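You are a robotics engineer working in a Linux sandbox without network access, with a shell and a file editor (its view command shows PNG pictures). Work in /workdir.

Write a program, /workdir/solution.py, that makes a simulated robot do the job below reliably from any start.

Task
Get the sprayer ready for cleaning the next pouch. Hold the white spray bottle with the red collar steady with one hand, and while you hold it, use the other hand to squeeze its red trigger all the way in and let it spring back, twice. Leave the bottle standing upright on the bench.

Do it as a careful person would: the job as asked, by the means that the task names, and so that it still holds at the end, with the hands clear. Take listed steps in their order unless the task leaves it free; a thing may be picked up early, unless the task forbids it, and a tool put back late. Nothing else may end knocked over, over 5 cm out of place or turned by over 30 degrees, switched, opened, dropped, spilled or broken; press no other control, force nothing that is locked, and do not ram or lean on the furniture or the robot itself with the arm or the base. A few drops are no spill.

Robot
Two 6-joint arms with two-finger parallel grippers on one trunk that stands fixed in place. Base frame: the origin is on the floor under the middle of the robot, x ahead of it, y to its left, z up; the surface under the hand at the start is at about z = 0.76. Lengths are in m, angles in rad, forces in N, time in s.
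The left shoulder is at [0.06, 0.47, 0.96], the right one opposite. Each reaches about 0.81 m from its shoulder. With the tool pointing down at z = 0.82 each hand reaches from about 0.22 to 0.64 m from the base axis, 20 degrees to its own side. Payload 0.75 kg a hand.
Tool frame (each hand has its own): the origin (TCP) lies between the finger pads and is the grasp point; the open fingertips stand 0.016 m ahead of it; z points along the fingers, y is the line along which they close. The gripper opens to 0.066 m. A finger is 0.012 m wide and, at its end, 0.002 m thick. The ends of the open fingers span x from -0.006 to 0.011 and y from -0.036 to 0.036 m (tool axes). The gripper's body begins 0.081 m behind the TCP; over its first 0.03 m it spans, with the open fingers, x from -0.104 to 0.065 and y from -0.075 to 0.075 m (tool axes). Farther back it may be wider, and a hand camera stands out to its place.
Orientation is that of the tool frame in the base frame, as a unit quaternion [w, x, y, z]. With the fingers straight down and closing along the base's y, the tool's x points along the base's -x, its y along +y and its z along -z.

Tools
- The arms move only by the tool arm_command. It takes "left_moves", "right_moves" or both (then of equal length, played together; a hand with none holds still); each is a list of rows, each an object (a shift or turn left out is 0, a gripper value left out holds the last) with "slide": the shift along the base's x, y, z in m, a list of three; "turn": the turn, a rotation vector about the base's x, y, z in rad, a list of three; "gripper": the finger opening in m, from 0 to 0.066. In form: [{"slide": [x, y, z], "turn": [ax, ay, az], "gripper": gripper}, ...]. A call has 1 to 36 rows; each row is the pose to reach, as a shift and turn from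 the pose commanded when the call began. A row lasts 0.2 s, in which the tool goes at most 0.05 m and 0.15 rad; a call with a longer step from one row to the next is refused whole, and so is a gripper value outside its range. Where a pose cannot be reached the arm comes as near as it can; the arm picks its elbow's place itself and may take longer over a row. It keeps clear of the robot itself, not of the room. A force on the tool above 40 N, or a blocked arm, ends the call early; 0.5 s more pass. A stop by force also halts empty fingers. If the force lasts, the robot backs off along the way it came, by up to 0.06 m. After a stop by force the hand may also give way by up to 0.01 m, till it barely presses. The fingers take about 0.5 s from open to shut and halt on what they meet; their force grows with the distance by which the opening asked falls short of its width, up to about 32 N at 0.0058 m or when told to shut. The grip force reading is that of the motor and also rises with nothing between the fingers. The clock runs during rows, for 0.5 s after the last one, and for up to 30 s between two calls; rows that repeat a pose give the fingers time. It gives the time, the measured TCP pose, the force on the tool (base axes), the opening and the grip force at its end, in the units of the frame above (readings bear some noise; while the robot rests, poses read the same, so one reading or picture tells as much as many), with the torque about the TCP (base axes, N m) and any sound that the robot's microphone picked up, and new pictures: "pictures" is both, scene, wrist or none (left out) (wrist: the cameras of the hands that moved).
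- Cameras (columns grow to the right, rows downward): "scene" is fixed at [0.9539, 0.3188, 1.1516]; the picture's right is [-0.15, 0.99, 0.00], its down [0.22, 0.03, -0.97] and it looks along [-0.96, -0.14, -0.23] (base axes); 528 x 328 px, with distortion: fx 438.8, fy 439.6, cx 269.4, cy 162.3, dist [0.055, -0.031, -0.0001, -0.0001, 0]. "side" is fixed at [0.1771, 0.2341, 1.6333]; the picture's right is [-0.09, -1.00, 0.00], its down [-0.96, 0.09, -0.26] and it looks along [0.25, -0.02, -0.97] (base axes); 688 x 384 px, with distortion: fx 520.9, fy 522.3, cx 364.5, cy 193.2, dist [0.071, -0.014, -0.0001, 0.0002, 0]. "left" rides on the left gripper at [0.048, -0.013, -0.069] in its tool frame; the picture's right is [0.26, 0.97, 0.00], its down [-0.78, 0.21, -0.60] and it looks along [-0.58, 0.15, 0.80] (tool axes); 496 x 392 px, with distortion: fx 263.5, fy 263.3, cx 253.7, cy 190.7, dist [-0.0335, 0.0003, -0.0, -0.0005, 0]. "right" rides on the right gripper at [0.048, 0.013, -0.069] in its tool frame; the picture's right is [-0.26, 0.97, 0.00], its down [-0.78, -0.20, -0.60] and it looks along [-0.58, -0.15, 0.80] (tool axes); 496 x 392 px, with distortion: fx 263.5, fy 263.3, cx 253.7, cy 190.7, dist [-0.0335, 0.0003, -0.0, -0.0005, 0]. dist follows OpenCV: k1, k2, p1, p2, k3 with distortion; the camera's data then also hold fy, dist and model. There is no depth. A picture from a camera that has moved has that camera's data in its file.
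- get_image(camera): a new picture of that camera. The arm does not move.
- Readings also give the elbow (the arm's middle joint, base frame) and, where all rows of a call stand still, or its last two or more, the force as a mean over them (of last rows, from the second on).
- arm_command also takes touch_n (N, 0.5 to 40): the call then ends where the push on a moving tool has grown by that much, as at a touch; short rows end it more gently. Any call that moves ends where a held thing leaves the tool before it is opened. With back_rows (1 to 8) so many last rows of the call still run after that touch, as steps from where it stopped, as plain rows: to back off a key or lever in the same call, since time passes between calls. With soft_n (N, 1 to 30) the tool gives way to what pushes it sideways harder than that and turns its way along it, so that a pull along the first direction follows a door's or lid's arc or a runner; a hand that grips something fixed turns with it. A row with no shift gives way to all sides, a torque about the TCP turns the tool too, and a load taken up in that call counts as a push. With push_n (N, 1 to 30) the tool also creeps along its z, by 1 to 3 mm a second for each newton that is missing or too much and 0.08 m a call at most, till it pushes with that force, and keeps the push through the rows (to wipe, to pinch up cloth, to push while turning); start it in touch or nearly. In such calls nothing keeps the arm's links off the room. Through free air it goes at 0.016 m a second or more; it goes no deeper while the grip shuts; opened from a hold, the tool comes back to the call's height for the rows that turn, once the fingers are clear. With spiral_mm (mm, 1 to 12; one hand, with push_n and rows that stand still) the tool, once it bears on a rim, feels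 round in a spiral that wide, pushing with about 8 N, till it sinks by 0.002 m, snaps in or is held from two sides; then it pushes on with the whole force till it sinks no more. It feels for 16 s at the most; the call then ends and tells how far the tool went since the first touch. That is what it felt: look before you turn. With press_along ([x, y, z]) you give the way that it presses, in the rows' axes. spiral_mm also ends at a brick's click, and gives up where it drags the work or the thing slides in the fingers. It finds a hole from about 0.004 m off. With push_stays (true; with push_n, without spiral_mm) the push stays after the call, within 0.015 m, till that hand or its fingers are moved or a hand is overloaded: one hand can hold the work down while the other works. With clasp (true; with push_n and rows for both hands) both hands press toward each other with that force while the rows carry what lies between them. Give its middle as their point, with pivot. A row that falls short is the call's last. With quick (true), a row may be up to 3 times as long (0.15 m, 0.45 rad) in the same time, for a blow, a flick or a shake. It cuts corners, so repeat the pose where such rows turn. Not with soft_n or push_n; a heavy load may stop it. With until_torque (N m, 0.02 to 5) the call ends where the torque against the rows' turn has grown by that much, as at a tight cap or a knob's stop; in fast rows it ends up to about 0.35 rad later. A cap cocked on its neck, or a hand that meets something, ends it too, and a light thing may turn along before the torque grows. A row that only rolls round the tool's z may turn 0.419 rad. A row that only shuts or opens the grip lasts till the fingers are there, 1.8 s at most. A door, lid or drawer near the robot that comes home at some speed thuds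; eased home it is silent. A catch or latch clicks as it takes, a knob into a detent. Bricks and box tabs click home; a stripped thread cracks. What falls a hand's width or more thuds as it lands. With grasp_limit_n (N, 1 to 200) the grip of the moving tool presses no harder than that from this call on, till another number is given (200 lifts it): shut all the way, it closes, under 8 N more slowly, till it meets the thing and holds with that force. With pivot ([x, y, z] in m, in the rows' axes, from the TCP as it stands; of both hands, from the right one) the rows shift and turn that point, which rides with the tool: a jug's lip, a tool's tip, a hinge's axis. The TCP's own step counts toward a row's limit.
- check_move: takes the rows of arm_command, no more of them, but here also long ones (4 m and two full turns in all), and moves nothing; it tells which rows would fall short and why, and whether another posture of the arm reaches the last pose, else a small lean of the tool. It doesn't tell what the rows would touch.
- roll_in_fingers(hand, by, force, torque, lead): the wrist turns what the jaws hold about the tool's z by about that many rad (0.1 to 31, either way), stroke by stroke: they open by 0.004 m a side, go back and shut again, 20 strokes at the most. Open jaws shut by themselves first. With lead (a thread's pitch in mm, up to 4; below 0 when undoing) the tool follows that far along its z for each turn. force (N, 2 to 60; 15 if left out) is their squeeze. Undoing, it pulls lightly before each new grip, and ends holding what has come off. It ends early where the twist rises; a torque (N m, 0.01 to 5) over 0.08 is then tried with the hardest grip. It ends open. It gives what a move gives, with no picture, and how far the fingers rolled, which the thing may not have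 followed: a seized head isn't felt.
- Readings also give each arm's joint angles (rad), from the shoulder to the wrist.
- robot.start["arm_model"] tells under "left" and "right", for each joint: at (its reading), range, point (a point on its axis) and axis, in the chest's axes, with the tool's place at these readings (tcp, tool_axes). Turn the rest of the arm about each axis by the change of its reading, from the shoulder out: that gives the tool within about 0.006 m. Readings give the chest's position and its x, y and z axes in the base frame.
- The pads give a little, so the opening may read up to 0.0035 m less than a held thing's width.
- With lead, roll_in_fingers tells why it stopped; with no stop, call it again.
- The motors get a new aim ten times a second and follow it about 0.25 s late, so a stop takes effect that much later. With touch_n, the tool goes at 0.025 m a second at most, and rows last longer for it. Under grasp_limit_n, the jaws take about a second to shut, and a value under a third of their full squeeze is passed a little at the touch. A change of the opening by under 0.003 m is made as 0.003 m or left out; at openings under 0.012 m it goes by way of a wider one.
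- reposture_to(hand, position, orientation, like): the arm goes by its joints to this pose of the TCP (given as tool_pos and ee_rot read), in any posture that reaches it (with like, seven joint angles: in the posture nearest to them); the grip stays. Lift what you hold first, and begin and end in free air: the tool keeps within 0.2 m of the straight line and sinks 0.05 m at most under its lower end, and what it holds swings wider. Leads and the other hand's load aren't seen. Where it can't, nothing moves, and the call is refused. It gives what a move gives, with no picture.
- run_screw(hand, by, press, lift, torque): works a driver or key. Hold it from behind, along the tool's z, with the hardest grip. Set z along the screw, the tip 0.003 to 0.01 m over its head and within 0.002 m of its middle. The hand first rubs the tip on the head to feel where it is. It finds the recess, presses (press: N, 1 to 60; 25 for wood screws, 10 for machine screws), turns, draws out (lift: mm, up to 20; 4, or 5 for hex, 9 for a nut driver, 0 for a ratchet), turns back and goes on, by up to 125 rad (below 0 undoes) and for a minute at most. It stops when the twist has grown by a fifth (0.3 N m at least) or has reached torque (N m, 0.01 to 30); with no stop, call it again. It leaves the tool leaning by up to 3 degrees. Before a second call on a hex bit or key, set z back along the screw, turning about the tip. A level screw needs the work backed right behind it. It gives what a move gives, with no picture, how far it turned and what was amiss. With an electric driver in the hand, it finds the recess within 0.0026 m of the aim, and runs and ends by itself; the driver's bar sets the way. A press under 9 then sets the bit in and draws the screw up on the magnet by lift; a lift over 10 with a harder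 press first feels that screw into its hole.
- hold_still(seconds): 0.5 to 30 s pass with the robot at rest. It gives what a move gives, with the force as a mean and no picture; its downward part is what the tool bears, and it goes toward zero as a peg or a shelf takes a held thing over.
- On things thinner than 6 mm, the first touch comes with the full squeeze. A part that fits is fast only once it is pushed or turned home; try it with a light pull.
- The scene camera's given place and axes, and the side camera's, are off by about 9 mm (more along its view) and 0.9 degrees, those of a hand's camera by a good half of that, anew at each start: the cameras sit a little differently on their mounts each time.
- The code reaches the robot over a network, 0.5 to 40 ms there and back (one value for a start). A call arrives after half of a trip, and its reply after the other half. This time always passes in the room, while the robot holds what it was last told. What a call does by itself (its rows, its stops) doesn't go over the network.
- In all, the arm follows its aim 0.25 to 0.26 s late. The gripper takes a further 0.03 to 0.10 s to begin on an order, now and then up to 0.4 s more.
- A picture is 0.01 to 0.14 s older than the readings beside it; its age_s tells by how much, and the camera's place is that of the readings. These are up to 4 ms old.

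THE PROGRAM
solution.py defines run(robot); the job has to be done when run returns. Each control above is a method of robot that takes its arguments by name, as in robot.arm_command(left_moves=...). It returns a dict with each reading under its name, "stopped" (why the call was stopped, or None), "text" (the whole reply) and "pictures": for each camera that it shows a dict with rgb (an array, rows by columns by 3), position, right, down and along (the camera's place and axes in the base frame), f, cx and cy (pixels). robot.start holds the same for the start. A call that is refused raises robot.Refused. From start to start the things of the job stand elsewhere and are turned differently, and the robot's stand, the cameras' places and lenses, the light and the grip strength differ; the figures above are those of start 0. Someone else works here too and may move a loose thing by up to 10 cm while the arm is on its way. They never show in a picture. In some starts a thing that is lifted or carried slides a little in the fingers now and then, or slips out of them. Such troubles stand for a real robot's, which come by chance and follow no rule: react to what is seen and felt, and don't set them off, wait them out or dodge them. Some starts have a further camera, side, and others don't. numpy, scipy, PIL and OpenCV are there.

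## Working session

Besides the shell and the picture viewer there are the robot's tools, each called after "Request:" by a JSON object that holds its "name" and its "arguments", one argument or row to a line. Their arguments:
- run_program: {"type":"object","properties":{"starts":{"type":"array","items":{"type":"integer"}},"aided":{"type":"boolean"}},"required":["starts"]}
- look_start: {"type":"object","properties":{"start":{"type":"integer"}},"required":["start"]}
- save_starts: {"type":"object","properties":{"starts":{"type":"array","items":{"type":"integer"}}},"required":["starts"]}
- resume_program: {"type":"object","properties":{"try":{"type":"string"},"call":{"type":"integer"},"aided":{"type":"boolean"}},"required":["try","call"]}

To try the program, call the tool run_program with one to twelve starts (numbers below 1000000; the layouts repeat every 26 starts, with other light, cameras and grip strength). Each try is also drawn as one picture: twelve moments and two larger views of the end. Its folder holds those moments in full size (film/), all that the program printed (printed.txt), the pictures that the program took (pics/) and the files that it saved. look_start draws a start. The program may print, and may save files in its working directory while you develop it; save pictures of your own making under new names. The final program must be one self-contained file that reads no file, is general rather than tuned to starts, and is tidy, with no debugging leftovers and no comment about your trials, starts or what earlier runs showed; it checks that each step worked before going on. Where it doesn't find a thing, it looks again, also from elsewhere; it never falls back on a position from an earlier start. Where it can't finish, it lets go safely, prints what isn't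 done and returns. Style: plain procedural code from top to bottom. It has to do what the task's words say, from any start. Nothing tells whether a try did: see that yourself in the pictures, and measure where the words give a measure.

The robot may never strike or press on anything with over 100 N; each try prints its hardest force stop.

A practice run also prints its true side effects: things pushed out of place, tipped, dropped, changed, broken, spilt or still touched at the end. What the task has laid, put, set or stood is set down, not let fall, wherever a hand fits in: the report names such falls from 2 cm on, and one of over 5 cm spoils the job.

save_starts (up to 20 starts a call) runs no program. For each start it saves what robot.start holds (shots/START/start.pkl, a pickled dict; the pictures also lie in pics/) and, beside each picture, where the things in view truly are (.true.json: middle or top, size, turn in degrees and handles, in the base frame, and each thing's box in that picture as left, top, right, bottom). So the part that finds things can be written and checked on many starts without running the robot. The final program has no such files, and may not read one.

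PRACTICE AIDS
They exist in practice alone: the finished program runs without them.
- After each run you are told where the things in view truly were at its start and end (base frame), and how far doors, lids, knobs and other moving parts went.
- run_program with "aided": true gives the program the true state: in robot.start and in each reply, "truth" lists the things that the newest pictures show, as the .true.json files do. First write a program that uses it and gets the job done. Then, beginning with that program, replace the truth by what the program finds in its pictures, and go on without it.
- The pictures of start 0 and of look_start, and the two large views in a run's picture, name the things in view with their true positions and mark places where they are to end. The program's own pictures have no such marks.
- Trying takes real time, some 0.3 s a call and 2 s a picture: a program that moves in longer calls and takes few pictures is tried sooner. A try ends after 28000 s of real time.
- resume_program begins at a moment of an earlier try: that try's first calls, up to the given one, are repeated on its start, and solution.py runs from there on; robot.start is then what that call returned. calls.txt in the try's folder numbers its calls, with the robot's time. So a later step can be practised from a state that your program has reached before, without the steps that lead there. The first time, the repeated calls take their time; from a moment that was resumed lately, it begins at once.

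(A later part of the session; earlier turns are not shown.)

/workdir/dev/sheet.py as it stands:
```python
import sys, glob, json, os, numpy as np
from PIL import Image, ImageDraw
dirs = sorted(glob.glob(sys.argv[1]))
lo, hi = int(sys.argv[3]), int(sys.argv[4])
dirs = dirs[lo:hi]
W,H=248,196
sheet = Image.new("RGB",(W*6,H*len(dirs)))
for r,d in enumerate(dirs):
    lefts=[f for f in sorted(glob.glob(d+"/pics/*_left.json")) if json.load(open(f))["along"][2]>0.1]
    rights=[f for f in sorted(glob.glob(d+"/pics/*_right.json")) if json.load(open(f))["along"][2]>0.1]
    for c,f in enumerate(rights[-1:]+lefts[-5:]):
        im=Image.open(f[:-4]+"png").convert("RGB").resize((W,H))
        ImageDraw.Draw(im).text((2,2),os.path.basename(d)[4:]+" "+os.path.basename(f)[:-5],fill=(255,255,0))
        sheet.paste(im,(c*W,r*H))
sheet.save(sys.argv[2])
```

View /workdir/dev/sheet17a.png

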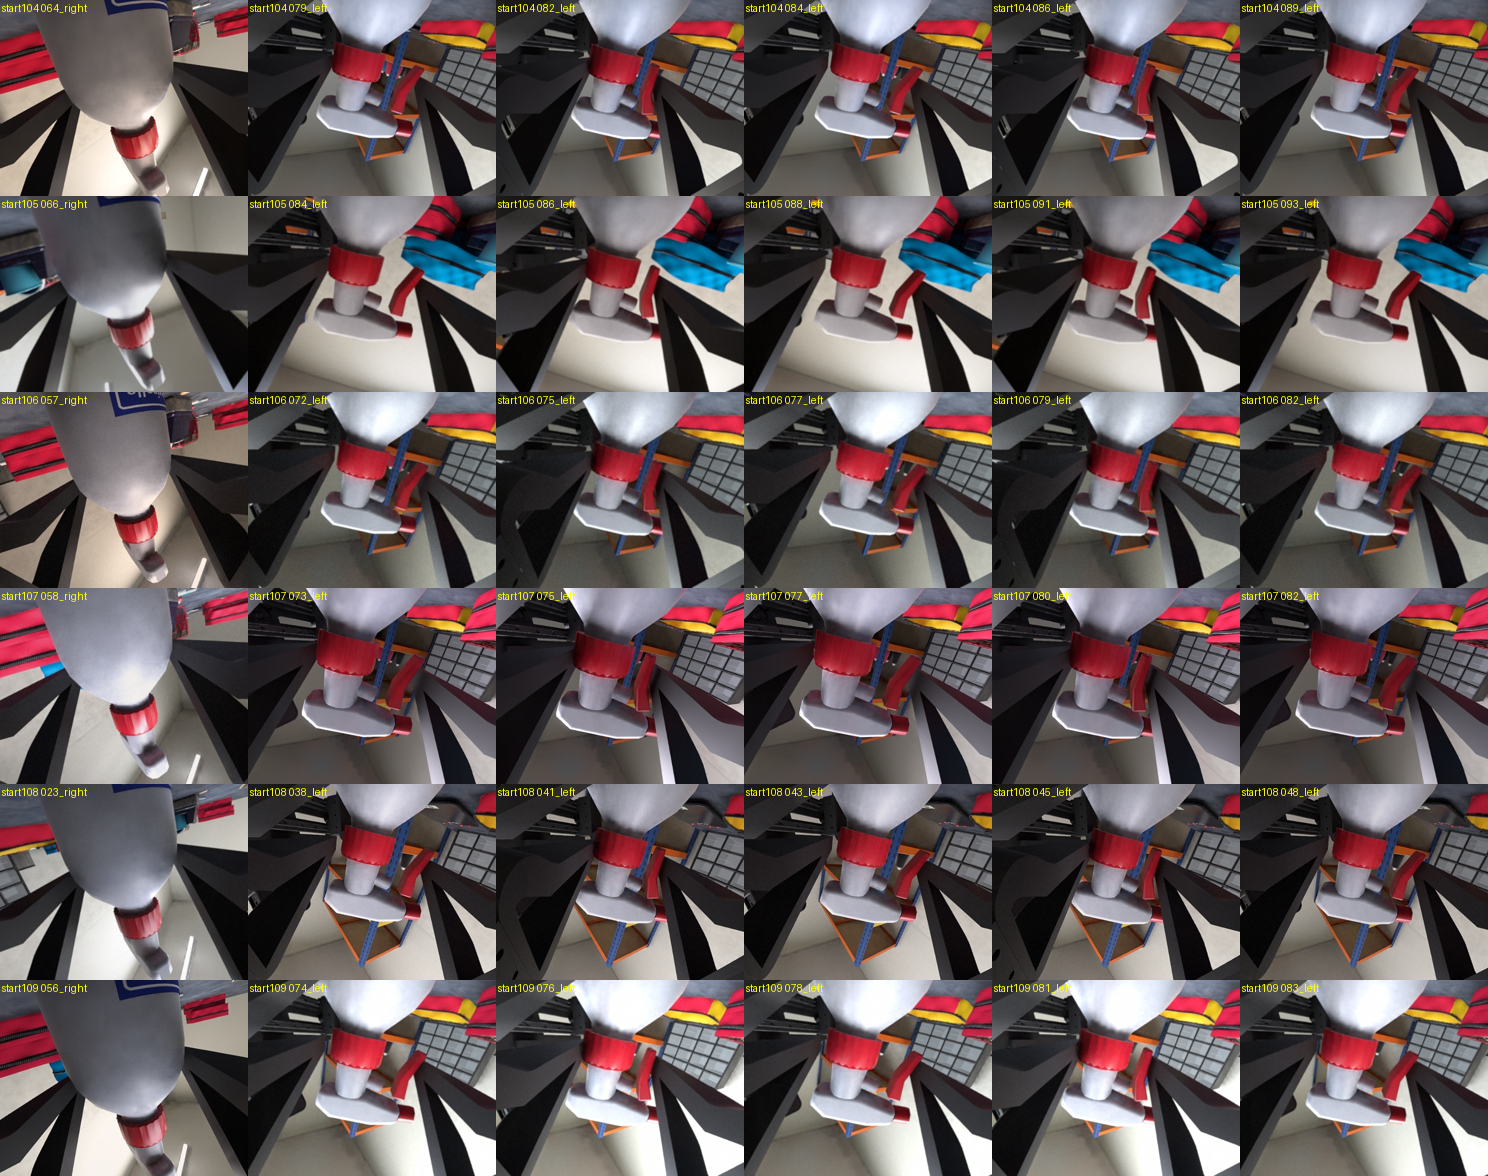

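View /workdir/dev/sheet17b.png

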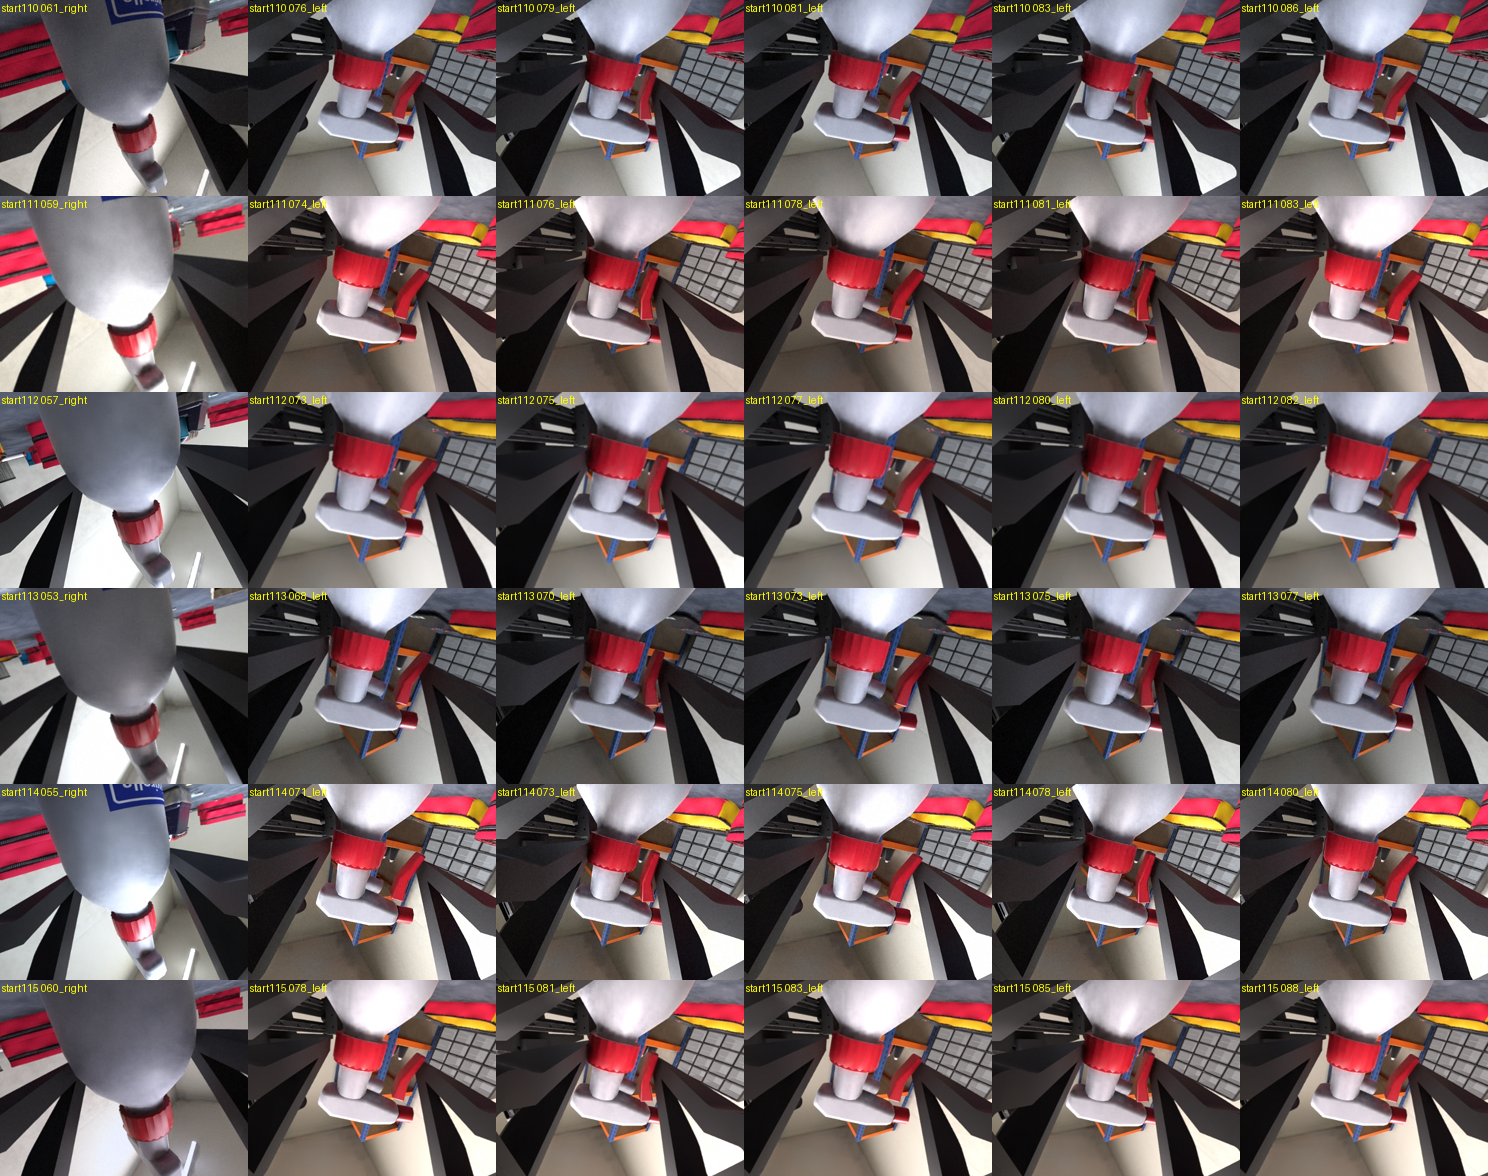

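Request:
{"name": "run_program", "arguments": {
  "starts": [116,117,118,119,120,121,122,123,124,125,126,127]
}}

```text
start 116: the program ran to its end; ended at 60 s after 49 calls; force stops 0; side effects: none; picture: runs/018_start116/film.png
truly, at the start (base frame, m): spray bottle middle [0.38, -0.058, 0.823], turned 40.0 degrees; spray trigger middle [0.409, -0.034, 0.895], turned to -0.0 degrees (shut 0.0, open 20.0); spray head middle [0.392, -0.048, 0.912], turned 40.0 degrees; teal plastic cup middle [0.408, 0.362, 0.831], turned -90.0 degrees; slim red pouch middle [0.557, 0.208, 0.818]; wooden toggle middle [0.321, 0.357, 0.762], turned -152.0 degrees; deep teal pouch middle [0.548, 0.332, 0.87]; slim red pouch middle [0.557, 0.208, 0.779]; tape roll on its spool middle [0.424, 0.419, 0.842], turned 94.0 degrees; tape dispenser middle [0.43, 0.392, 0.805], turned -90.0 degrees
truly, at the end (base frame, m): spray bottle middle [0.38, -0.055, 0.823], turned 40.0 degrees; spray trigger middle [0.408, -0.031, 0.895], turned to -0.0 degrees (shut 0.0, open 20.0); teal plastic cup middle [0.408, 0.362, 0.831], turned -90.0 degrees; wooden toggle middle [0.321, 0.357, 0.762], turned -152.0 degrees; spray head middle [0.392, -0.045, 0.912], turned 40.0 degrees; tape roll on its spool middle [0.424, 0.419, 0.842], turned 94.0 degrees; tape dispenser middle [0.43, 0.392, 0.805], turned -90.0 degrees; deep teal pouch middle [0.548, 0.332, 0.87]; slim red pouch middle [0.557, 0.208, 0.818]
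truly, parts that move: spray trigger turns from 0 (shut) to 20 (open) degrees: -0 at the start, -0 to 20 on the way, -0 at the end; kitchen scale tare button slides from 0 (shut) to 2 (open) mm: -0 at the start, -0 to -0 on the way, -0 at the end

start 117: the program ran to its end; ended at 160 s after 138 calls; force stops 0; side effects: none; picture: runs/018_start117/film.png
truly, at the start (base frame, m): spray bottle middle [0.384, 0.222, 0.823], turned 170.0 degrees; spray trigger middle [0.347, 0.229, 0.895], turned to -0.0 degrees (shut 0.0, open 20.0); spray head middle [0.369, 0.225, 0.912], turned 170.0 degrees; tape roll on its spool middle [0.524, 0.419, 0.842], turned 94.0 degrees; teal plastic cup middle [0.508, 0.362, 0.831], turned -90.0 degrees; wooden toggle middle [0.421, 0.357, 0.762], turned -152.0 degrees; tailor's chalk middle [0.457, 0.5, 0.763], turned -10.0 degrees; tape dispenser middle [0.53, 0.392, 0.805], turned -90.0 degrees; small toothbrush for seams middle [0.489, 0.51, 0.764], turned -16.0 degrees; kitchen scale tare button middle [0.734, -0.325, 0.779], slid to -0.0 (shut 0.0, open 0.002)
truly, at the end (base frame, m): spray bottle middle [0.388, 0.229, 0.823], turned 171.0 degrees; spray trigger middle [0.351, 0.235, 0.895], turned to -0.0 degrees (shut 0.0, open 20.0); spray head middle [0.373, 0.231, 0.912], turned 171.0 degrees; wooden toggle middle [0.421, 0.357, 0.762], turned -152.0 degrees; teal plastic cup middle [0.508, 0.362, 0.831], turned -90.0 degrees; tape roll on its spool middle [0.524, 0.419, 0.842], turned 94.0 degrees; snippet of thread middle [0.439, 0.47, 0.76]; tape dispenser middle [0.53, 0.392, 0.805], turned -90.0 degrees; tailor's chalk middle [0.457, 0.5, 0.763], turned -10.0 degrees
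truly, parts that move: spray trigger turns from 0 (shut) to 20 (open) degrees: -0 at the start, -0 to 20 on the way, -0 at the end; kitchen scale tare button slides from 0 (shut) to 2 (open) mm: -0 at the start, -0 to -0 on the way, -0 at the end; lighter key slides from 0 (shut) to 5 (open) mm: -0 at the start, -0 to -0 on the way, -0 at the end

start 118: the program ran to its end; ended at 129 s after 110 calls; force stops 0; side effects: none; picture: runs/018_start118/film.png
truly, at the start (base frame, m): spray bottle middle [0.369, 0.012, 0.823], turned -46.0 degrees; spray trigger middle [0.395, -0.015, 0.895], turned to -0.0 degrees (shut 0.0, open 20.0); spray head middle [0.379, 0.001, 0.912], turned -46.0 degrees; slim red pouch middle [0.557, 0.208, 0.818]; teal plastic cup middle [0.408, 0.362, 0.831], turned -90.0 degrees; deep teal pouch middle [0.548, 0.332, 0.87]; slim red pouch middle [0.557, 0.207, 0.779]; wooden toggle middle [0.321, 0.357, 0.762], turned -152.0 degrees; tape roll on its spool middle [0.424, 0.419, 0.842], turned 94.0 degrees; tape dispenser middle [0.43, 0.392, 0.805], turned -90.0 degrees; shallow teal pouch middle [0.627, 0.358, 0.82]; kitchen scale tare button middle [0.634, -0.325, 0.779], slid to -0.0 (shut 0.0, open 0.002)
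truly, at the end (base frame, m): spray bottle middle [0.369, 0.008, 0.823], turned -46.0 degrees; spray trigger middle [0.394, -0.019, 0.895], turned to -0.0 degrees (shut 0.0, open 20.0); teal plastic cup middle [0.408, 0.362, 0.831], turned -90.0 degrees; wooden toggle middle [0.321, 0.357, 0.762], turned -152.0 degrees; tape roll on its spool middle [0.424, 0.419, 0.842], turned 94.0 degrees; tape dispenser middle [0.43, 0.392, 0.805], turned -90.0 degrees; spray head middle [0.379, -0.003, 0.912], turned -46.0 degrees; deep teal pouch middle [0.548, 0.332, 0.87]; slim red pouch middle [0.557, 0.208, 0.818]; navy wiping rag middle [0.455, 0.513, 0.763], its own corners [[0.384, 0.532, 0.763], [0.389, 0.476, 0.761], [0.501, 0.45, 0.761], [0.507, 0.567, 0.761]], 100% lying open
truly, parts that move: spray trigger turns from 0 (shut) to 20 (open) degrees: -0 at the start, -0 to 20 on the way, -0 at the end; kitchen scale tare button slides from 0 (shut) to 2 (open) mm: -0 at the start, -0 to -0 on the way, -0 at the end

start 119: the program ran to its end; ended at 138 s after 116 calls; force stops 0; side effects: none; picture: runs/018_start119/film.png
truly, at the start (base frame, m): spray bottle middle [0.347, 0.232, 0.823], turned 161.0 degrees; spray trigger middle [0.312, 0.244, 0.895], turned to -0.0 degrees (shut 0.0, open 20.0); spray head middle [0.333, 0.237, 0.912], turned 161.0 degrees; tape roll on its spool middle [0.424, 0.419, 0.842], turned 94.0 degrees; teal plastic cup middle [0.408, 0.362, 0.831], turned -90.0 degrees; tape dispenser middle [0.43, 0.392, 0.805], turned -90.0 degrees; tailor's chalk middle [0.357, 0.5, 0.763], turned -10.0 degrees; small toothbrush for seams middle [0.389, 0.51, 0.764], turned -16.0 degrees; wooden toggle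 middle [0.321, 0.357, 0.762], turned -152.0 degrees; gas lighter middle [0.39, 0.585, 0.766], turned -111.0 degrees; deep teal pouch middle [0.548, 0.332, 0.87]; navy wiping rag middle [0.455, 0.513, 0.763], its own corners [[0.384, 0.532, 0.763], [0.389, 0.476, 0.761], [0.501, 0.45, 0.761], [0.507, 0.567, 0.761]], 100% lying open; lighter key middle [0.397, 0.621, 0.766], slid to -0.0 (shut 0.0, open 0.005); slim red pouch middle [0.557, 0.208, 0.818]; black-lined red pouch middle [0.48, 0.743, 0.828]; slim red pouch middle [0.557, 0.208, 0.779]
truly, at the end (base frame, m): spray bottle middle [0.343, 0.233, 0.823], turned 162.0 degrees; spray trigger middle [0.307, 0.245, 0.895], turned to -0.0 degrees (shut 0.0, open 20.0); spray head middle [0.328, 0.238, 0.912], turned 162.0 degrees; teal plastic cup middle [0.408, 0.362, 0.831], turned -90.0 degrees; wooden toggle middle [0.321, 0.357, 0.762], turned -152.0 degrees; tape roll on its spool middle [0.424, 0.419, 0.842], turned 94.0 degrees; tape dispenser middle [0.43, 0.392, 0.805], turned -90.0 degrees; snippet of thread middle [0.339, 0.47, 0.76]; snippet of thread middle [0.326, 0.511, 0.76]; tailor's chalk middle [0.357, 0.5, 0.763], turned -10.0 degrees; deep teal pouch middle [0.548, 0.332, 0.87]; small toothbrush for seams middle [0.389, 0.51, 0.764], turned -16.0 degrees; slim red pouch middle [0.557, 0.208, 0.818]; navy wiping rag middle [0.455, 0.513, 0.763], its own corners [[0.384, 0.532, 0.763], [0.389, 0.476, 0.761], [0.501, 0.45, 0.761], [0.507, 0.567, 0.761]], 100% lying open; gas lighter middle [0.39, 0.585, 0.766], turned -111.0 degrees
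truly, parts that move: spray trigger turns from 0 (shut) to 20 (open) degrees: -0 at the start, -0 to 20 on the way, -0 at the end; lighter key slides from 0 (shut) to 5 (open) mm: -0 at the start, -0 to -0 on the way, -0 at the end

start 120: the program ran to its end; ended at 127 s after 110 calls; force stops 0; side effects: none; picture: runs/018_start120/film.png
truly, at the start (base frame, m): spray bottle middle [0.304, 0.132, 0.823], turned -54.0 degrees; spray trigger middle [0.326, 0.102, 0.895], turned to -0.0 degrees (shut 0.0, open 20.0); spray head middle [0.313, 0.12, 0.912], turned -54.0 degrees; tape roll on its spool middle [0.474, 0.419, 0.842], turned 94.0 degrees; teal plastic cup middle [0.458, 0.362, 0.831], turned -90.0 degrees; tape dispenser middle [0.48, 0.392, 0.805], turned -90.0 degrees; wooden toggle middle [0.371, 0.357, 0.762], turned -152.0 degrees; deep teal pouch middle [0.598, 0.332, 0.87]; tailor's chalk middle [0.407, 0.5, 0.763], turned -10.0 degrees; small toothbrush for seams middle [0.439, 0.51, 0.764], turned -16.0 degrees; navy wiping rag middle [0.505, 0.513, 0.763], its own corners [[0.434, 0.532, 0.763], [0.439, 0.476, 0.761], [0.551, 0.45, 0.761], [0.557, 0.567, 0.761]], 100% lying open; gas lighter middle [0.44, 0.585, 0.766], turned -111.0 degrees; lighter key middle [0.448, 0.621, 0.766], slid to -0.0 (shut 0.0, open 0.005); slim red pouch middle [0.607, 0.207, 0.818]; slim red pouch middle [0.607, 0.207, 0.779]; shallow teal pouch middle [0.677, 0.358, 0.82]
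truly, at the end (base frame, m): spray bottle middle [0.32, 0.144, 0.823], turned -52.0 degrees; spray trigger middle [0.342, 0.114, 0.895], turned to -0.0 degrees (shut 0.0, open 20.0); spray head middle [0.329, 0.132, 0.912], turned -52.0 degrees; wooden toggle middle [0.371, 0.357, 0.762], turned -152.0 degrees; teal plastic cup middle [0.458, 0.362, 0.831], turned -90.0 degrees; tape roll on its spool middle [0.474, 0.419, 0.842], turned 94.0 degrees; snippet of thread middle [0.389, 0.47, 0.76]; tape dispenser middle [0.48, 0.392, 0.805], turned -90.0 degrees; tailor's chalk middle [0.407, 0.5, 0.763], turned -10.0 degrees; small toothbrush for seams middle [0.439, 0.51, 0.764], turned -16.0 degrees; deep teal pouch middle [0.598, 0.332, 0.87]
truly, parts that move: spray trigger turns from 0 (shut) to 20 (open) degrees: -0 at the start, -0 to 20 on the way, -0 at the end; lighter key slides from 0 (shut) to 5 (open) mm: -0 at the start, -0 to -0 on the way, -0 at the end

start 121: the program ran to its end; ended at 166 s after 137 calls; force stops 0; side effects: none; picture: runs/018_start121/film.png
truly, at the start (base frame, m): spray bottle middle [0.313, 0.222, 0.823], turned -101.0 degrees; spray trigger middle [0.306, 0.186, 0.895], turned to -0.0 degrees (shut 0.0, open 20.0); spray head middle [0.31, 0.207, 0.912], turned -101.0 degrees; tape roll on its spool middle [0.424, 0.419, 0.842], turned 94.0 degrees; teal plastic cup middle [0.408, 0.362, 0.831], turned -90.0 degrees; wooden toggle middle [0.321, 0.357, 0.762], turned -152.0 degrees; tape dispenser middle [0.43, 0.392, 0.805], turned -90.0 degrees; deep teal pouch middle [0.548, 0.332, 0.87]; tailor's chalk middle [0.357, 0.5, 0.763], turned -10.0 degrees; slim red pouch middle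 [0.557, 0.208, 0.818]; small toothbrush for seams middle [0.389, 0.51, 0.764], turned -16.0 degrees; slim red pouch middle [0.557, 0.208, 0.779]; navy wiping rag middle [0.455, 0.513, 0.763], its own corners [[0.384, 0.532, 0.763], [0.389, 0.476, 0.761], [0.501, 0.45, 0.761], [0.507, 0.567, 0.761]], 100% lying open; gas lighter middle [0.39, 0.585, 0.766], turned -111.0 degrees; lighter key middle [0.397, 0.621, 0.766], slid to -0.0 (shut 0.0, open 0.005)
truly, at the end (base frame, m): spray bottle middle [0.31, 0.217, 0.823], turned -103.0 degrees; spray trigger middle [0.301, 0.18, 0.895], turned to -0.0 degrees (shut 0.0, open 20.0); spray head middle [0.306, 0.202, 0.912], turned -103.0 degrees; teal plastic cup middle [0.408, 0.362, 0.831], turned -90.0 degrees; wooden toggle middle [0.321, 0.357, 0.762], turned -152.0 degrees; tape roll on its spool middle [0.424, 0.419, 0.842], turned 94.0 degrees; tape dispenser middle [0.43, 0.392, 0.805], turned -90.0 degrees; snippet of thread middle [0.339, 0.47, 0.76]; snippet of thread middle [0.326, 0.511, 0.76]; tailor's chalk middle [0.357, 0.5, 0.763], turned -10.0 degrees; deep teal pouch middle [0.548, 0.332, 0.87]; small toothbrush for seams middle [0.389, 0.51, 0.764], turned -16.0 degrees; slim red pouch middle [0.557, 0.208, 0.818]
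truly, parts that move: spray trigger turns from 0 (shut) to 20 (open) degrees: -0 at the start, -0 to 20 on the way, -0 at the end; lighter key slides from 0 (shut) to 5 (open) mm: -0 at the start, -0 to -0 on the way, -0 at the end

start 122: the program ran to its end; ended at 130 s after 112 calls; force stops 0; side effects: none; picture: runs/018_start122/film.png
truly, at the start (base frame, m): spray bottle middle [0.356, 0.207, 0.823], turned 130.0 degrees; spray trigger middle [0.332, 0.235, 0.895], turned to -0.0 degrees (shut 0.0, open 20.0); spray head middle [0.346, 0.218, 0.912], turned 130.0 degrees; tape roll on its spool middle [0.474, 0.419, 0.842], turned 94.0 degrees; teal plastic cup middle [0.458, 0.362, 0.831], turned -90.0 degrees; wooden toggle middle [0.371, 0.357, 0.762], turned -152.0 degrees; tape dispenser middle [0.48, 0.392, 0.805], turned -90.0 degrees; deep teal pouch middle [0.598, 0.332, 0.87]; tailor's chalk middle [0.407, 0.5, 0.763], turned -10.0 degrees; small toothbrush for seams middle [0.439, 0.51, 0.764], turned -16.0 degrees; navy wiping rag middle [0.505, 0.513, 0.763], its own corners [[0.434, 0.532, 0.763], [0.439, 0.476, 0.761], [0.551, 0.45, 0.761], [0.557, 0.567, 0.761]], 100% lying open; gas lighter middle [0.44, 0.585, 0.766], turned -111.0 degrees; slim red pouch middle [0.607, 0.207, 0.818]; lighter key middle [0.448, 0.621, 0.766], slid to -0.0 (shut 0.0, open 0.005); shallow teal pouch middle [0.677, 0.358, 0.82]; slim red pouch middle [0.607, 0.207, 0.779]
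truly, at the end (base frame, m): spray bottle middle [0.347, 0.205, 0.823], turned 130.0 degrees; spray trigger middle [0.323, 0.234, 0.895], turned to -0.0 degrees (shut 0.0, open 20.0); spray head middle [0.338, 0.217, 0.912], turned 130.0 degrees; wooden toggle middle [0.371, 0.357, 0.762], turned -152.0 degrees; teal plastic cup middle [0.458, 0.362, 0.831], turned -90.0 degrees; tape roll on its spool middle [0.474, 0.419, 0.842], turned 94.0 degrees; snippet of thread middle [0.389, 0.47, 0.76]; tape dispenser middle [0.48, 0.392, 0.805], turned -90.0 degrees; snippet of thread middle [0.376, 0.511, 0.76]; tailor's chalk middle [0.407, 0.5, 0.763], turned -10.0 degrees; small toothbrush for seams middle [0.439, 0.51, 0.764], turned -16.0 degrees; deep teal pouch middle [0.598, 0.332, 0.87]
truly, parts that move: spray trigger turns from 0 (shut) to 20 (open) degrees: -0 at the start, -0 to 20 on the way, -0 at the end; lighter key slides from 0 (shut) to 5 (open) mm: -0 at the start, -0 to -0 on the way, -0 at the end

start 123: the program ran to its end; ended at 57 s after 51 calls; force stops 0; side effects: none; picture: runs/018_start123/film.png
truly, at the start (base frame, m): spray bottle middle [0.363, -0.073, 0.823], turned 22.0 degrees; spray trigger middle [0.397, -0.059, 0.895], turned to -0.0 degrees (shut 0.0, open 20.0); spray head middle [0.377, -0.067, 0.912], turned 22.0 degrees; slim red pouch middle [0.607, 0.257, 0.818]; teal plastic cup middle [0.458, 0.412, 0.831], turned -90.0 degrees; slim red pouch middle [0.607, 0.257, 0.779]; wooden toggle middle [0.371, 0.407, 0.762], turned -152.0 degrees; deep teal pouch middle [0.598, 0.382, 0.87]; tape roll on its spool middle [0.474, 0.469, 0.842], turned 94.0 degrees; tape dispenser middle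 [0.48, 0.442, 0.805], turned -90.0 degrees; kitchen scale tare button middle [0.684, -0.275, 0.779], slid to -0.0 (shut 0.0, open 0.002)
truly, at the end (base frame, m): spray bottle middle [0.363, -0.069, 0.823], turned 25.0 degrees; spray trigger middle [0.397, -0.053, 0.895], turned to -0.0 degrees (shut 0.0, open 20.0); spray head middle [0.377, -0.062, 0.912], turned 25.0 degrees; wooden toggle middle [0.371, 0.407, 0.762], turned -152.0 degrees; teal plastic cup middle [0.458, 0.412, 0.831], turned -90.0 degrees; tape roll on its spool middle [0.474, 0.469, 0.842], turned 94.0 degrees; tape dispenser middle [0.48, 0.442, 0.805], turned -90.0 degrees
truly, parts that move: spray trigger turns from 0 (shut) to 20 (open) degrees: -0 at the start, -0 to 20 on the way, -0 at the end; kitchen scale tare button slides from 0 (shut) to 2 (open) mm: -0 at the start, -0 to -0 on the way, -0 at the end

start 124: the program ran to its end; ended at 135 s after 119 calls; force stops 0; side effects: none; picture: runs/018_start124/film.png
truly, at the start (base frame, m): spray bottle middle [0.287, 0.213, 0.823], turned 67.0 degrees; spray trigger middle [0.302, 0.247, 0.895], turned to -0.0 degrees (shut 0.0, open 20.0); spray head middle [0.293, 0.227, 0.912], turned 67.0 degrees; tape roll on its spool middle [0.424, 0.419, 0.842], turned 94.0 degrees; teal plastic cup middle [0.408, 0.362, 0.831], turned -90.0 degrees; tape dispenser middle [0.43, 0.392, 0.805], turned -90.0 degrees; wooden toggle middle [0.321, 0.357, 0.762], turned -152.0 degrees; tailor's chalk middle [0.357, 0.5, 0.763], turned -10.0 degrees; small toothbrush for seams middle [0.389, 0.51, 0.764], turned -16.0 degrees; deep teal pouch middle [0.548, 0.332, 0.87]; gas lighter middle [0.39,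 0.585, 0.766], turned -111.0 degrees; navy wiping rag middle [0.455, 0.513, 0.763], its own corners [[0.384, 0.532, 0.763], [0.389, 0.476, 0.761], [0.501, 0.45, 0.761], [0.507, 0.567, 0.761]], 100% lying open; kitchen scale tare button middle [0.634, -0.325, 0.779], slid to -0.0 (shut 0.0, open 0.002); lighter key middle [0.397, 0.621, 0.766], slid to -0.0 (shut 0.0, open 0.005); shallow teal pouch middle [0.627, 0.359, 0.82]; black-lined red pouch middle [0.48, 0.743, 0.828]
truly, at the end (base frame, m): spray bottle middle [0.284, 0.212, 0.823], turned 66.0 degrees; spray trigger middle [0.299, 0.246, 0.895], turned to -0.0 degrees (shut 0.0, open 20.0); spray head middle [0.29, 0.226, 0.912], turned 66.0 degrees; teal plastic cup middle [0.408, 0.362, 0.831], turned -90.0 degrees; wooden toggle middle [0.321, 0.357, 0.762], turned -152.0 degrees; tape roll on its spool middle [0.424, 0.419, 0.842], turned 94.0 degrees; tape dispenser middle [0.43, 0.392, 0.805], turned -90.0 degrees; snippet of thread middle [0.339, 0.47, 0.76]; tailor's chalk middle [0.357, 0.5, 0.763], turned -10.0 degrees; deep teal pouch middle [0.548, 0.332, 0.87]; small toothbrush for seams middle [0.389, 0.51, 0.764], turned -16.0 degrees; navy wiping rag middle [0.455, 0.513, 0.763], its own corners [[0.384, 0.532, 0.763], [0.389, 0.476, 0.761], [0.501, 0.45, 0.761], [0.507, 0.567, 0.761]], 100% lying open; slim red pouch middle [0.557, 0.208, 0.818]; gas lighter middle [0.39, 0.585, 0.766], turned -111.0 degrees
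truly, parts that move: spray trigger turns from 0 (shut) to 20 (open) degrees: -0 at the start, -0 to 20 on the way, -0 at the end; kitchen scale tare button slides from 0 (shut) to 2 (open) mm: -0 at the start, -0 to -0 on the way, -0 at the end; lighter key slides from 0 (shut) to 5 (open) mm: -0 at the start, -0 to -0 on the way, -0 at the end

start 125: the program ran to its end; ended at 152 s after 123 calls; force stops 0; side effects: none; picture: runs/018_start125/film.png
truly, at the start (base frame, m): spray bottle middle [0.362, 0.071, 0.823], turned -152.0 degrees; spray trigger middle [0.329, 0.054, 0.895], turned to -0.0 degrees (shut 0.0, open 20.0); spray head middle [0.349, 0.064, 0.912], turned -152.0 degrees; teal plastic cup middle [0.458, 0.362, 0.831], turned -90.0 degrees; tape roll on its spool middle [0.474, 0.419, 0.842], turned 94.0 degrees; deep teal pouch middle [0.598, 0.332, 0.87]; wooden toggle middle [0.371, 0.357, 0.762], turned -152.0 degrees; tape dispenser middle [0.48, 0.392, 0.805], turned -90.0 degrees; slim red pouch middle [0.607, 0.207, 0.818]; slim red pouch middle [0.607, 0.207, 0.779]; tailor's chalk middle [0.407, 0.5, 0.763], turned -10.0 degrees; shallow teal pouch middle [0.677, 0.358, 0.82]; small toothbrush for seams middle [0.439, 0.51, 0.764], turned -16.0 degrees; navy wiping rag middle [0.505, 0.513, 0.763], its own corners [[0.434, 0.532, 0.763], [0.439, 0.476, 0.761], [0.551, 0.45, 0.761], [0.557, 0.567, 0.761]], 100% lying open; gas lighter middle [0.44, 0.585, 0.766], turned -111.0 degrees
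truly, at the end (base frame, m): spray bottle middle [0.364, 0.077, 0.823], turned -152.0 degrees; spray trigger middle [0.332, 0.06, 0.895], turned to -0.0 degrees (shut 0.0, open 20.0); spray head middle [0.351, 0.07, 0.912], turned -152.0 degrees; wooden toggle middle [0.371, 0.357, 0.762], turned -152.0 degrees; teal plastic cup middle [0.458, 0.362, 0.831], turned -90.0 degrees; tape roll on its spool middle [0.474, 0.419, 0.842], turned 94.0 degrees; tape dispenser middle [0.48, 0.392, 0.805], turned -90.0 degrees; tailor's chalk middle [0.407, 0.5, 0.763], turned -10.0 degrees; small toothbrush for seams middle [0.439, 0.51, 0.764], turned -16.0 degrees; deep teal pouch middle [0.598, 0.332, 0.87]
truly, parts that move: spray trigger turns from 0 (shut) to 20 (open) degrees: -0 at the start, -0 to 20 on the way, -0 at the end

start 126: the program ran to its end; ended at 135 s after 118 calls; force stops 0; side effects: none; picture: runs/018_start126/film.png
truly, at the start (base frame, m): spray bottle middle [0.5, 0.049, 0.823], turned -33.0 degrees; spray trigger middle [0.531, 0.029, 0.895], turned to -0.0 degrees (shut 0.0, open 20.0); spray head middle [0.513, 0.041, 0.912], turned -33.0 degrees; slim red pouch middle [0.557, 0.258, 0.818]; teal plastic cup middle [0.408, 0.412, 0.831], turned -90.0 degrees; slim red pouch middle [0.557, 0.258, 0.779]; deep teal pouch middle [0.548, 0.382, 0.87]; wooden toggle middle [0.321, 0.407, 0.762], turned -152.0 degrees; tape roll on its spool middle [0.424, 0.469, 0.842], turned 94.0 degrees; tape dispenser middle [0.43, 0.442, 0.805], turned -90.0 degrees
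truly, at the end (base frame, m): spray bottle middle [0.502, 0.058, 0.823], turned -34.0 degrees; spray trigger middle [0.533, 0.037, 0.895], turned to -0.0 degrees (shut 0.0, open 20.0); teal plastic cup middle [0.408, 0.412, 0.831], turned -90.0 degrees; wooden toggle middle [0.321, 0.407, 0.762], turned -152.0 degrees; tape roll on its spool middle [0.424, 0.469, 0.842], turned 94.0 degrees; tape dispenser middle [0.43, 0.442, 0.805], turned -90.0 degrees; deep teal pouch middle [0.548, 0.382, 0.87]; spray head middle [0.514, 0.05, 0.912], turned -34.0 degrees; slim red pouch middle [0.557, 0.258, 0.818]; small toothbrush for seams middle [0.389, 0.56, 0.764], turned -16.0 degrees; slim red pouch middle [0.557, 0.258, 0.779]
truly, parts that move: spray trigger turns from 0 (shut) to 20 (open) degrees: -0 at the start, -0 to 20 on the way, -0 at the end; kitchen scale tare button slides from 0 (shut) to 2 (open) mm: -0 at the start, -0 to -0 on the way, -0 at the end

start 127: the program ran to its end; ended at 142 s after 122 calls; force stops 0; side effects: none; picture: runs/018_start127/film.png
truly, at the start (base frame, m): spray bottle middle [0.293, 0.211, 0.823], turned -134.0 degrees; spray trigger middle [0.267, 0.184, 0.895], turned to -0.0 degrees (shut 0.0, open 20.0); spray head middle [0.283, 0.2, 0.912], turned -134.0 degrees; tape roll on its spool middle [0.474, 0.419, 0.842], turned 94.0 degrees; teal plastic cup middle [0.458, 0.362, 0.831], turned -90.0 degrees; tape dispenser middle [0.48, 0.392, 0.805], turned -90.0 degrees; wooden toggle middle [0.371, 0.357, 0.762], turned -152.0 degrees; tailor's chalk middle [0.407, 0.5, 0.763], turned -10.0 degrees; deep teal pouch middle [0.598, 0.332, 0.87]; small toothbrush for seams middle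 [0.439, 0.51, 0.764], turned -16.0 degrees; gas lighter middle [0.44, 0.585, 0.766], turned -111.0 degrees; navy wiping rag middle [0.505, 0.513, 0.763], its own corners [[0.434, 0.532, 0.763], [0.439, 0.476, 0.761], [0.551, 0.45, 0.761], [0.557, 0.567, 0.761]], 100% lying open; lighter key middle [0.448, 0.621, 0.766], slid to -0.0 (shut 0.0, open 0.005); shallow teal pouch middle [0.677, 0.358, 0.82]; slim red pouch middle [0.607, 0.207, 0.818]; black-lined red pouch middle [0.53, 0.743, 0.828]
truly, at the end (base frame, m): spray bottle middle [0.294, 0.209, 0.823], turned -134.0 degrees; spray trigger middle [0.268, 0.182, 0.895], turned to -0.0 degrees (shut 0.0, open 20.0); spray head middle [0.284, 0.198, 0.912], turned -134.0 degrees; wooden toggle middle [0.371, 0.357, 0.762], turned -152.0 degrees; teal plastic cup middle [0.458, 0.362, 0.831], turned -90.0 degrees; tape roll on its spool middle [0.474, 0.419, 0.842], turned 94.0 degrees; snippet of thread middle [0.389, 0.47, 0.76]; tape dispenser middle [0.48, 0.392, 0.805], turned -90.0 degrees; tailor's chalk middle [0.407, 0.5, 0.763], turned -10.0 degrees; small toothbrush for seams middle [0.439, 0.51, 0.764], turned -16.0 degrees; deep teal pouch middle [0.598, 0.332, 0.87]
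truly, parts that move: spray trigger turns from 0 (shut) to 20 (open) degrees: -0 at the start, -0 to 20 on the way, -0 at the end; lighter key slides from 0 (shut) to 5 (open) mm: -0 at the start, -0 to -0 on the way, -0 at the end
```

Request:
{"name": "run_program", "arguments": {
  "starts": [128,129]
}}

```text
start 128: the program ran to its end; ended at 140 s after 116 calls; force stops 0; side effects: none; picture: runs/019_start128/film.png
truly, at the start (base frame, m): spray bottle middle [0.297, 0.087, 0.823], turned -179.0 degrees; spray trigger middle [0.26, 0.087, 0.895], turned to -0.0 degrees (shut 0.0, open 20.0); spray head middle [0.282, 0.087, 0.912], turned -179.0 degrees; teal plastic cup middle [0.458, 0.362, 0.831], turned -90.0 degrees; tape roll on its spool middle [0.474, 0.419, 0.842], turned 94.0 degrees; deep teal pouch middle [0.598, 0.332, 0.87]; wooden toggle middle [0.371, 0.357, 0.762], turned -152.0 degrees; tape dispenser middle [0.48, 0.392, 0.805], turned -90.0 degrees; slim red pouch middle [0.607, 0.207, 0.818]; slim red pouch middle [0.607, 0.207, 0.779]; snippet of thread middle [0.389, 0.47, 0.76]; tailor's chalk middle [0.407, 0.5, 0.763], turned -10.0 degrees; shallow teal pouch middle [0.677, 0.358, 0.82]; small toothbrush for seams middle [0.439, 0.51, 0.764], turned -16.0 degrees; navy wiping rag middle [0.505, 0.513, 0.763], its own corners [[0.434, 0.532, 0.763], [0.439, 0.476, 0.761], [0.551, 0.45, 0.761], [0.557, 0.567, 0.761]], 100% lying open; gas lighter middle [0.44, 0.585, 0.766], turned -111.0 degrees
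truly, at the end (base frame, m): spray bottle middle [0.305, 0.077, 0.823], turned -178.0 degrees; spray trigger middle [0.268, 0.075, 0.895], turned to -0.0 degrees (shut 0.0, open 20.0); spray head middle [0.29, 0.076, 0.912], turned -178.0 degrees; wooden toggle middle [0.371, 0.357, 0.762], turned -152.0 degrees; teal plastic cup middle [0.458, 0.362, 0.831], turned -90.0 degrees; tape roll on its spool middle [0.474, 0.419, 0.842], turned 94.0 degrees; tape dispenser middle [0.48, 0.392, 0.805], turned -90.0 degrees; tailor's chalk middle [0.407, 0.5, 0.763], turned -10.0 degrees; small toothbrush for seams middle [0.439, 0.51, 0.764], turned -16.0 degrees; deep teal pouch middle [0.598, 0.332, 0.87]
truly, parts that move: spray trigger turns from 0 (shut) to 20 (open) degrees: -0 at the start, -0 to 20 on the way, -0 at the end

start 129: the program ran to its end; ended at 126 s after 109 calls; force stops 0; side effects: none; picture: runs/019_start129/film.png
truly, at the start (base frame, m): spray bottle middle [0.346, 0.083, 0.823], turned -48.0 degrees; spray trigger middle [0.371, 0.055, 0.895], turned to -0.0 degrees (shut 0.0, open 20.0); spray head middle [0.356, 0.072, 0.912], turned -48.0 degrees; teal plastic cup middle [0.458, 0.412, 0.831], turned -90.0 degrees; deep teal pouch middle [0.598, 0.382, 0.87]; slim red pouch middle [0.607, 0.257, 0.818]; tape roll on its spool middle [0.474, 0.469, 0.842], turned 94.0 degrees; tape dispenser middle [0.48, 0.442, 0.805], turned -90.0 degrees; wooden toggle middle [0.371, 0.407, 0.762], turned -152.0 degrees; slim red pouch middle [0.607, 0.257, 0.779]; shallow teal pouch middle [0.677, 0.408, 0.82]; tailor's chalk middle [0.407, 0.55, 0.763], turned -10.0 degrees; small toothbrush for seams middle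 [0.439, 0.56, 0.764], turned -16.0 degrees; slim red pouch middle [0.69, 0.436, 0.778]; navy wiping rag middle [0.505, 0.563, 0.763], its own corners [[0.434, 0.582, 0.763], [0.439, 0.526, 0.761], [0.551, 0.5, 0.761], [0.557, 0.617, 0.761]], 100% lying open
truly, at the end (base frame, m): spray bottle middle [0.344, 0.084, 0.823], turned -49.0 degrees; spray trigger middle [0.369, 0.057, 0.895], turned to -0.0 degrees (shut 0.0, open 20.0); spray head middle [0.354, 0.073, 0.912], turned -49.0 degrees; wooden toggle middle [0.371, 0.407, 0.762], turned -152.0 degrees; teal plastic cup middle [0.458, 0.412, 0.831], turned -90.0 degrees; tape roll on its spool middle [0.474, 0.469, 0.842], turned 94.0 degrees; tape dispenser middle [0.48, 0.442, 0.805], turned -90.0 degrees; tailor's chalk middle [0.407, 0.55, 0.763], turned -10.0 degrees; deep teal pouch middle [0.598, 0.382, 0.87]
truly, parts that move: spray trigger turns from 0 (shut) to 20 (open) degrees: -0 at the start, -0 to 20 on the way, -0 at the end
```

```bash
cd /workdir && python3 dev/sheet.py 'runs/018_*' dev/sheet18a.png 0 6; python3 dev/sheet.py 'runs/018_*' dev/sheet18b.png 6 12; wc -c runs/01[78]_*/printed.txt | tail -1; for d in runs/01[78]_*; do echo -n "$(basename $d) "; ls $d/pics | grep png | grep -v '^000' | sed 's/.*_//; s/.png//' | cut -c1-2 | sed 's/le/L/; s/ri/R/; s/si/./; s/sc/,/' | tr -d '\n'; echo; done
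```

```text
0 total
017_start104 .LLLLLLLLLL..RRRRRRRR.LLLLLLLLL.LLLLLLLLLL.L.
017_start105 .RRRRRRRRRRR..RRRRRRRR.LLLLLLLLLL.RRRRRRRRRR.R.
017_start106 .LLLLLLLLL..RRRRRRR.,LLLLLLLLL.LLLLLLLLL.L.
017_start107 .LLLLLLLLL..RRRRRRR.LLLLLLLLL.LLLLLLLLL.L.
017_start108 ..RRRRRRR.LLLLLLLLL.
017_start109 .LLLLLLLL..RRRRRRRR.LLLLLLLLLL.LLLLLLLL.L.
017_start110 .LLLLLLLLLL.,.RRRRRRR.LLLLLLLLL.LLLLLLLLLL.L.
017_start111 .LLLLLLLLLL..RRRRRRR.LLLLLLLLL.LLLLLLLLLL.L.,
017_start112 ,LLLLLLLLL,LR,RRRRRRR,LLLLLLLLL,LLLLLLLLL,LL,L
017_start113 .RRRRRRR..RRRRRRR.LLLLLLLLL.RRRRRRR.R.
017_start114 .LLLLLLL..RRRRRRR.,LLLLLLLLL.LLLLLLL.L.
017_start115 .LLLLLLLLLL..RRRRRRRR.,LLLLLLLLLL.LLLLLLLLLL.L.
018_start116 ..RRRRRRR.LLLLLLLLL.
018_start117 .LLLLLLLLLL..RRRRRRR.,LLLLLLLLL.LLLLLLLL.LLLLLLLL.L.
018_start118 .LLLLLLLLL..RRRRRRR.LLLLLLLLL.LLLLLLLL.L.
018_start119 .LLLLLLLLL..RRRRRRRRR.LLLLLLLLL.LLLLLLLLL.L.
018_start120 .LLLLLLLLL..RRRRRRR.,LLLLLLLLL.LLLLLLLL.L.
018_start121 .LLLLLLLLL.,LLLLLLLL..RRRRRRR.LLLLLLLLL.LLLLLLLLL.L.
018_start122 .LLLLLLLLL..RRRRRRR.LLLLLLLLL.LLLLLLLLL.L.
018_start123 ..RRRRRRRR.LLLLLLLLL.
018_start124 .,LLLLLLLLL.,L.,RRRRRRR.,LLLLLLLLL.,LLLLLLLLLL.,L.
018_start125 .LLLLLLLLLL..RRRRRRRRR.LLLLLLLLL.LLLLLLLLLL.L.
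018_start126 .LLLLLLLLLL..RRRRRRR.LLLLLLLLLLL.LLLLLLLLLL.L.
018_start127 .,LLLLLLLLLL.,.,RRRRRRR.LLLLLLLLL.,LLLLLLLLLL.,L.,
```

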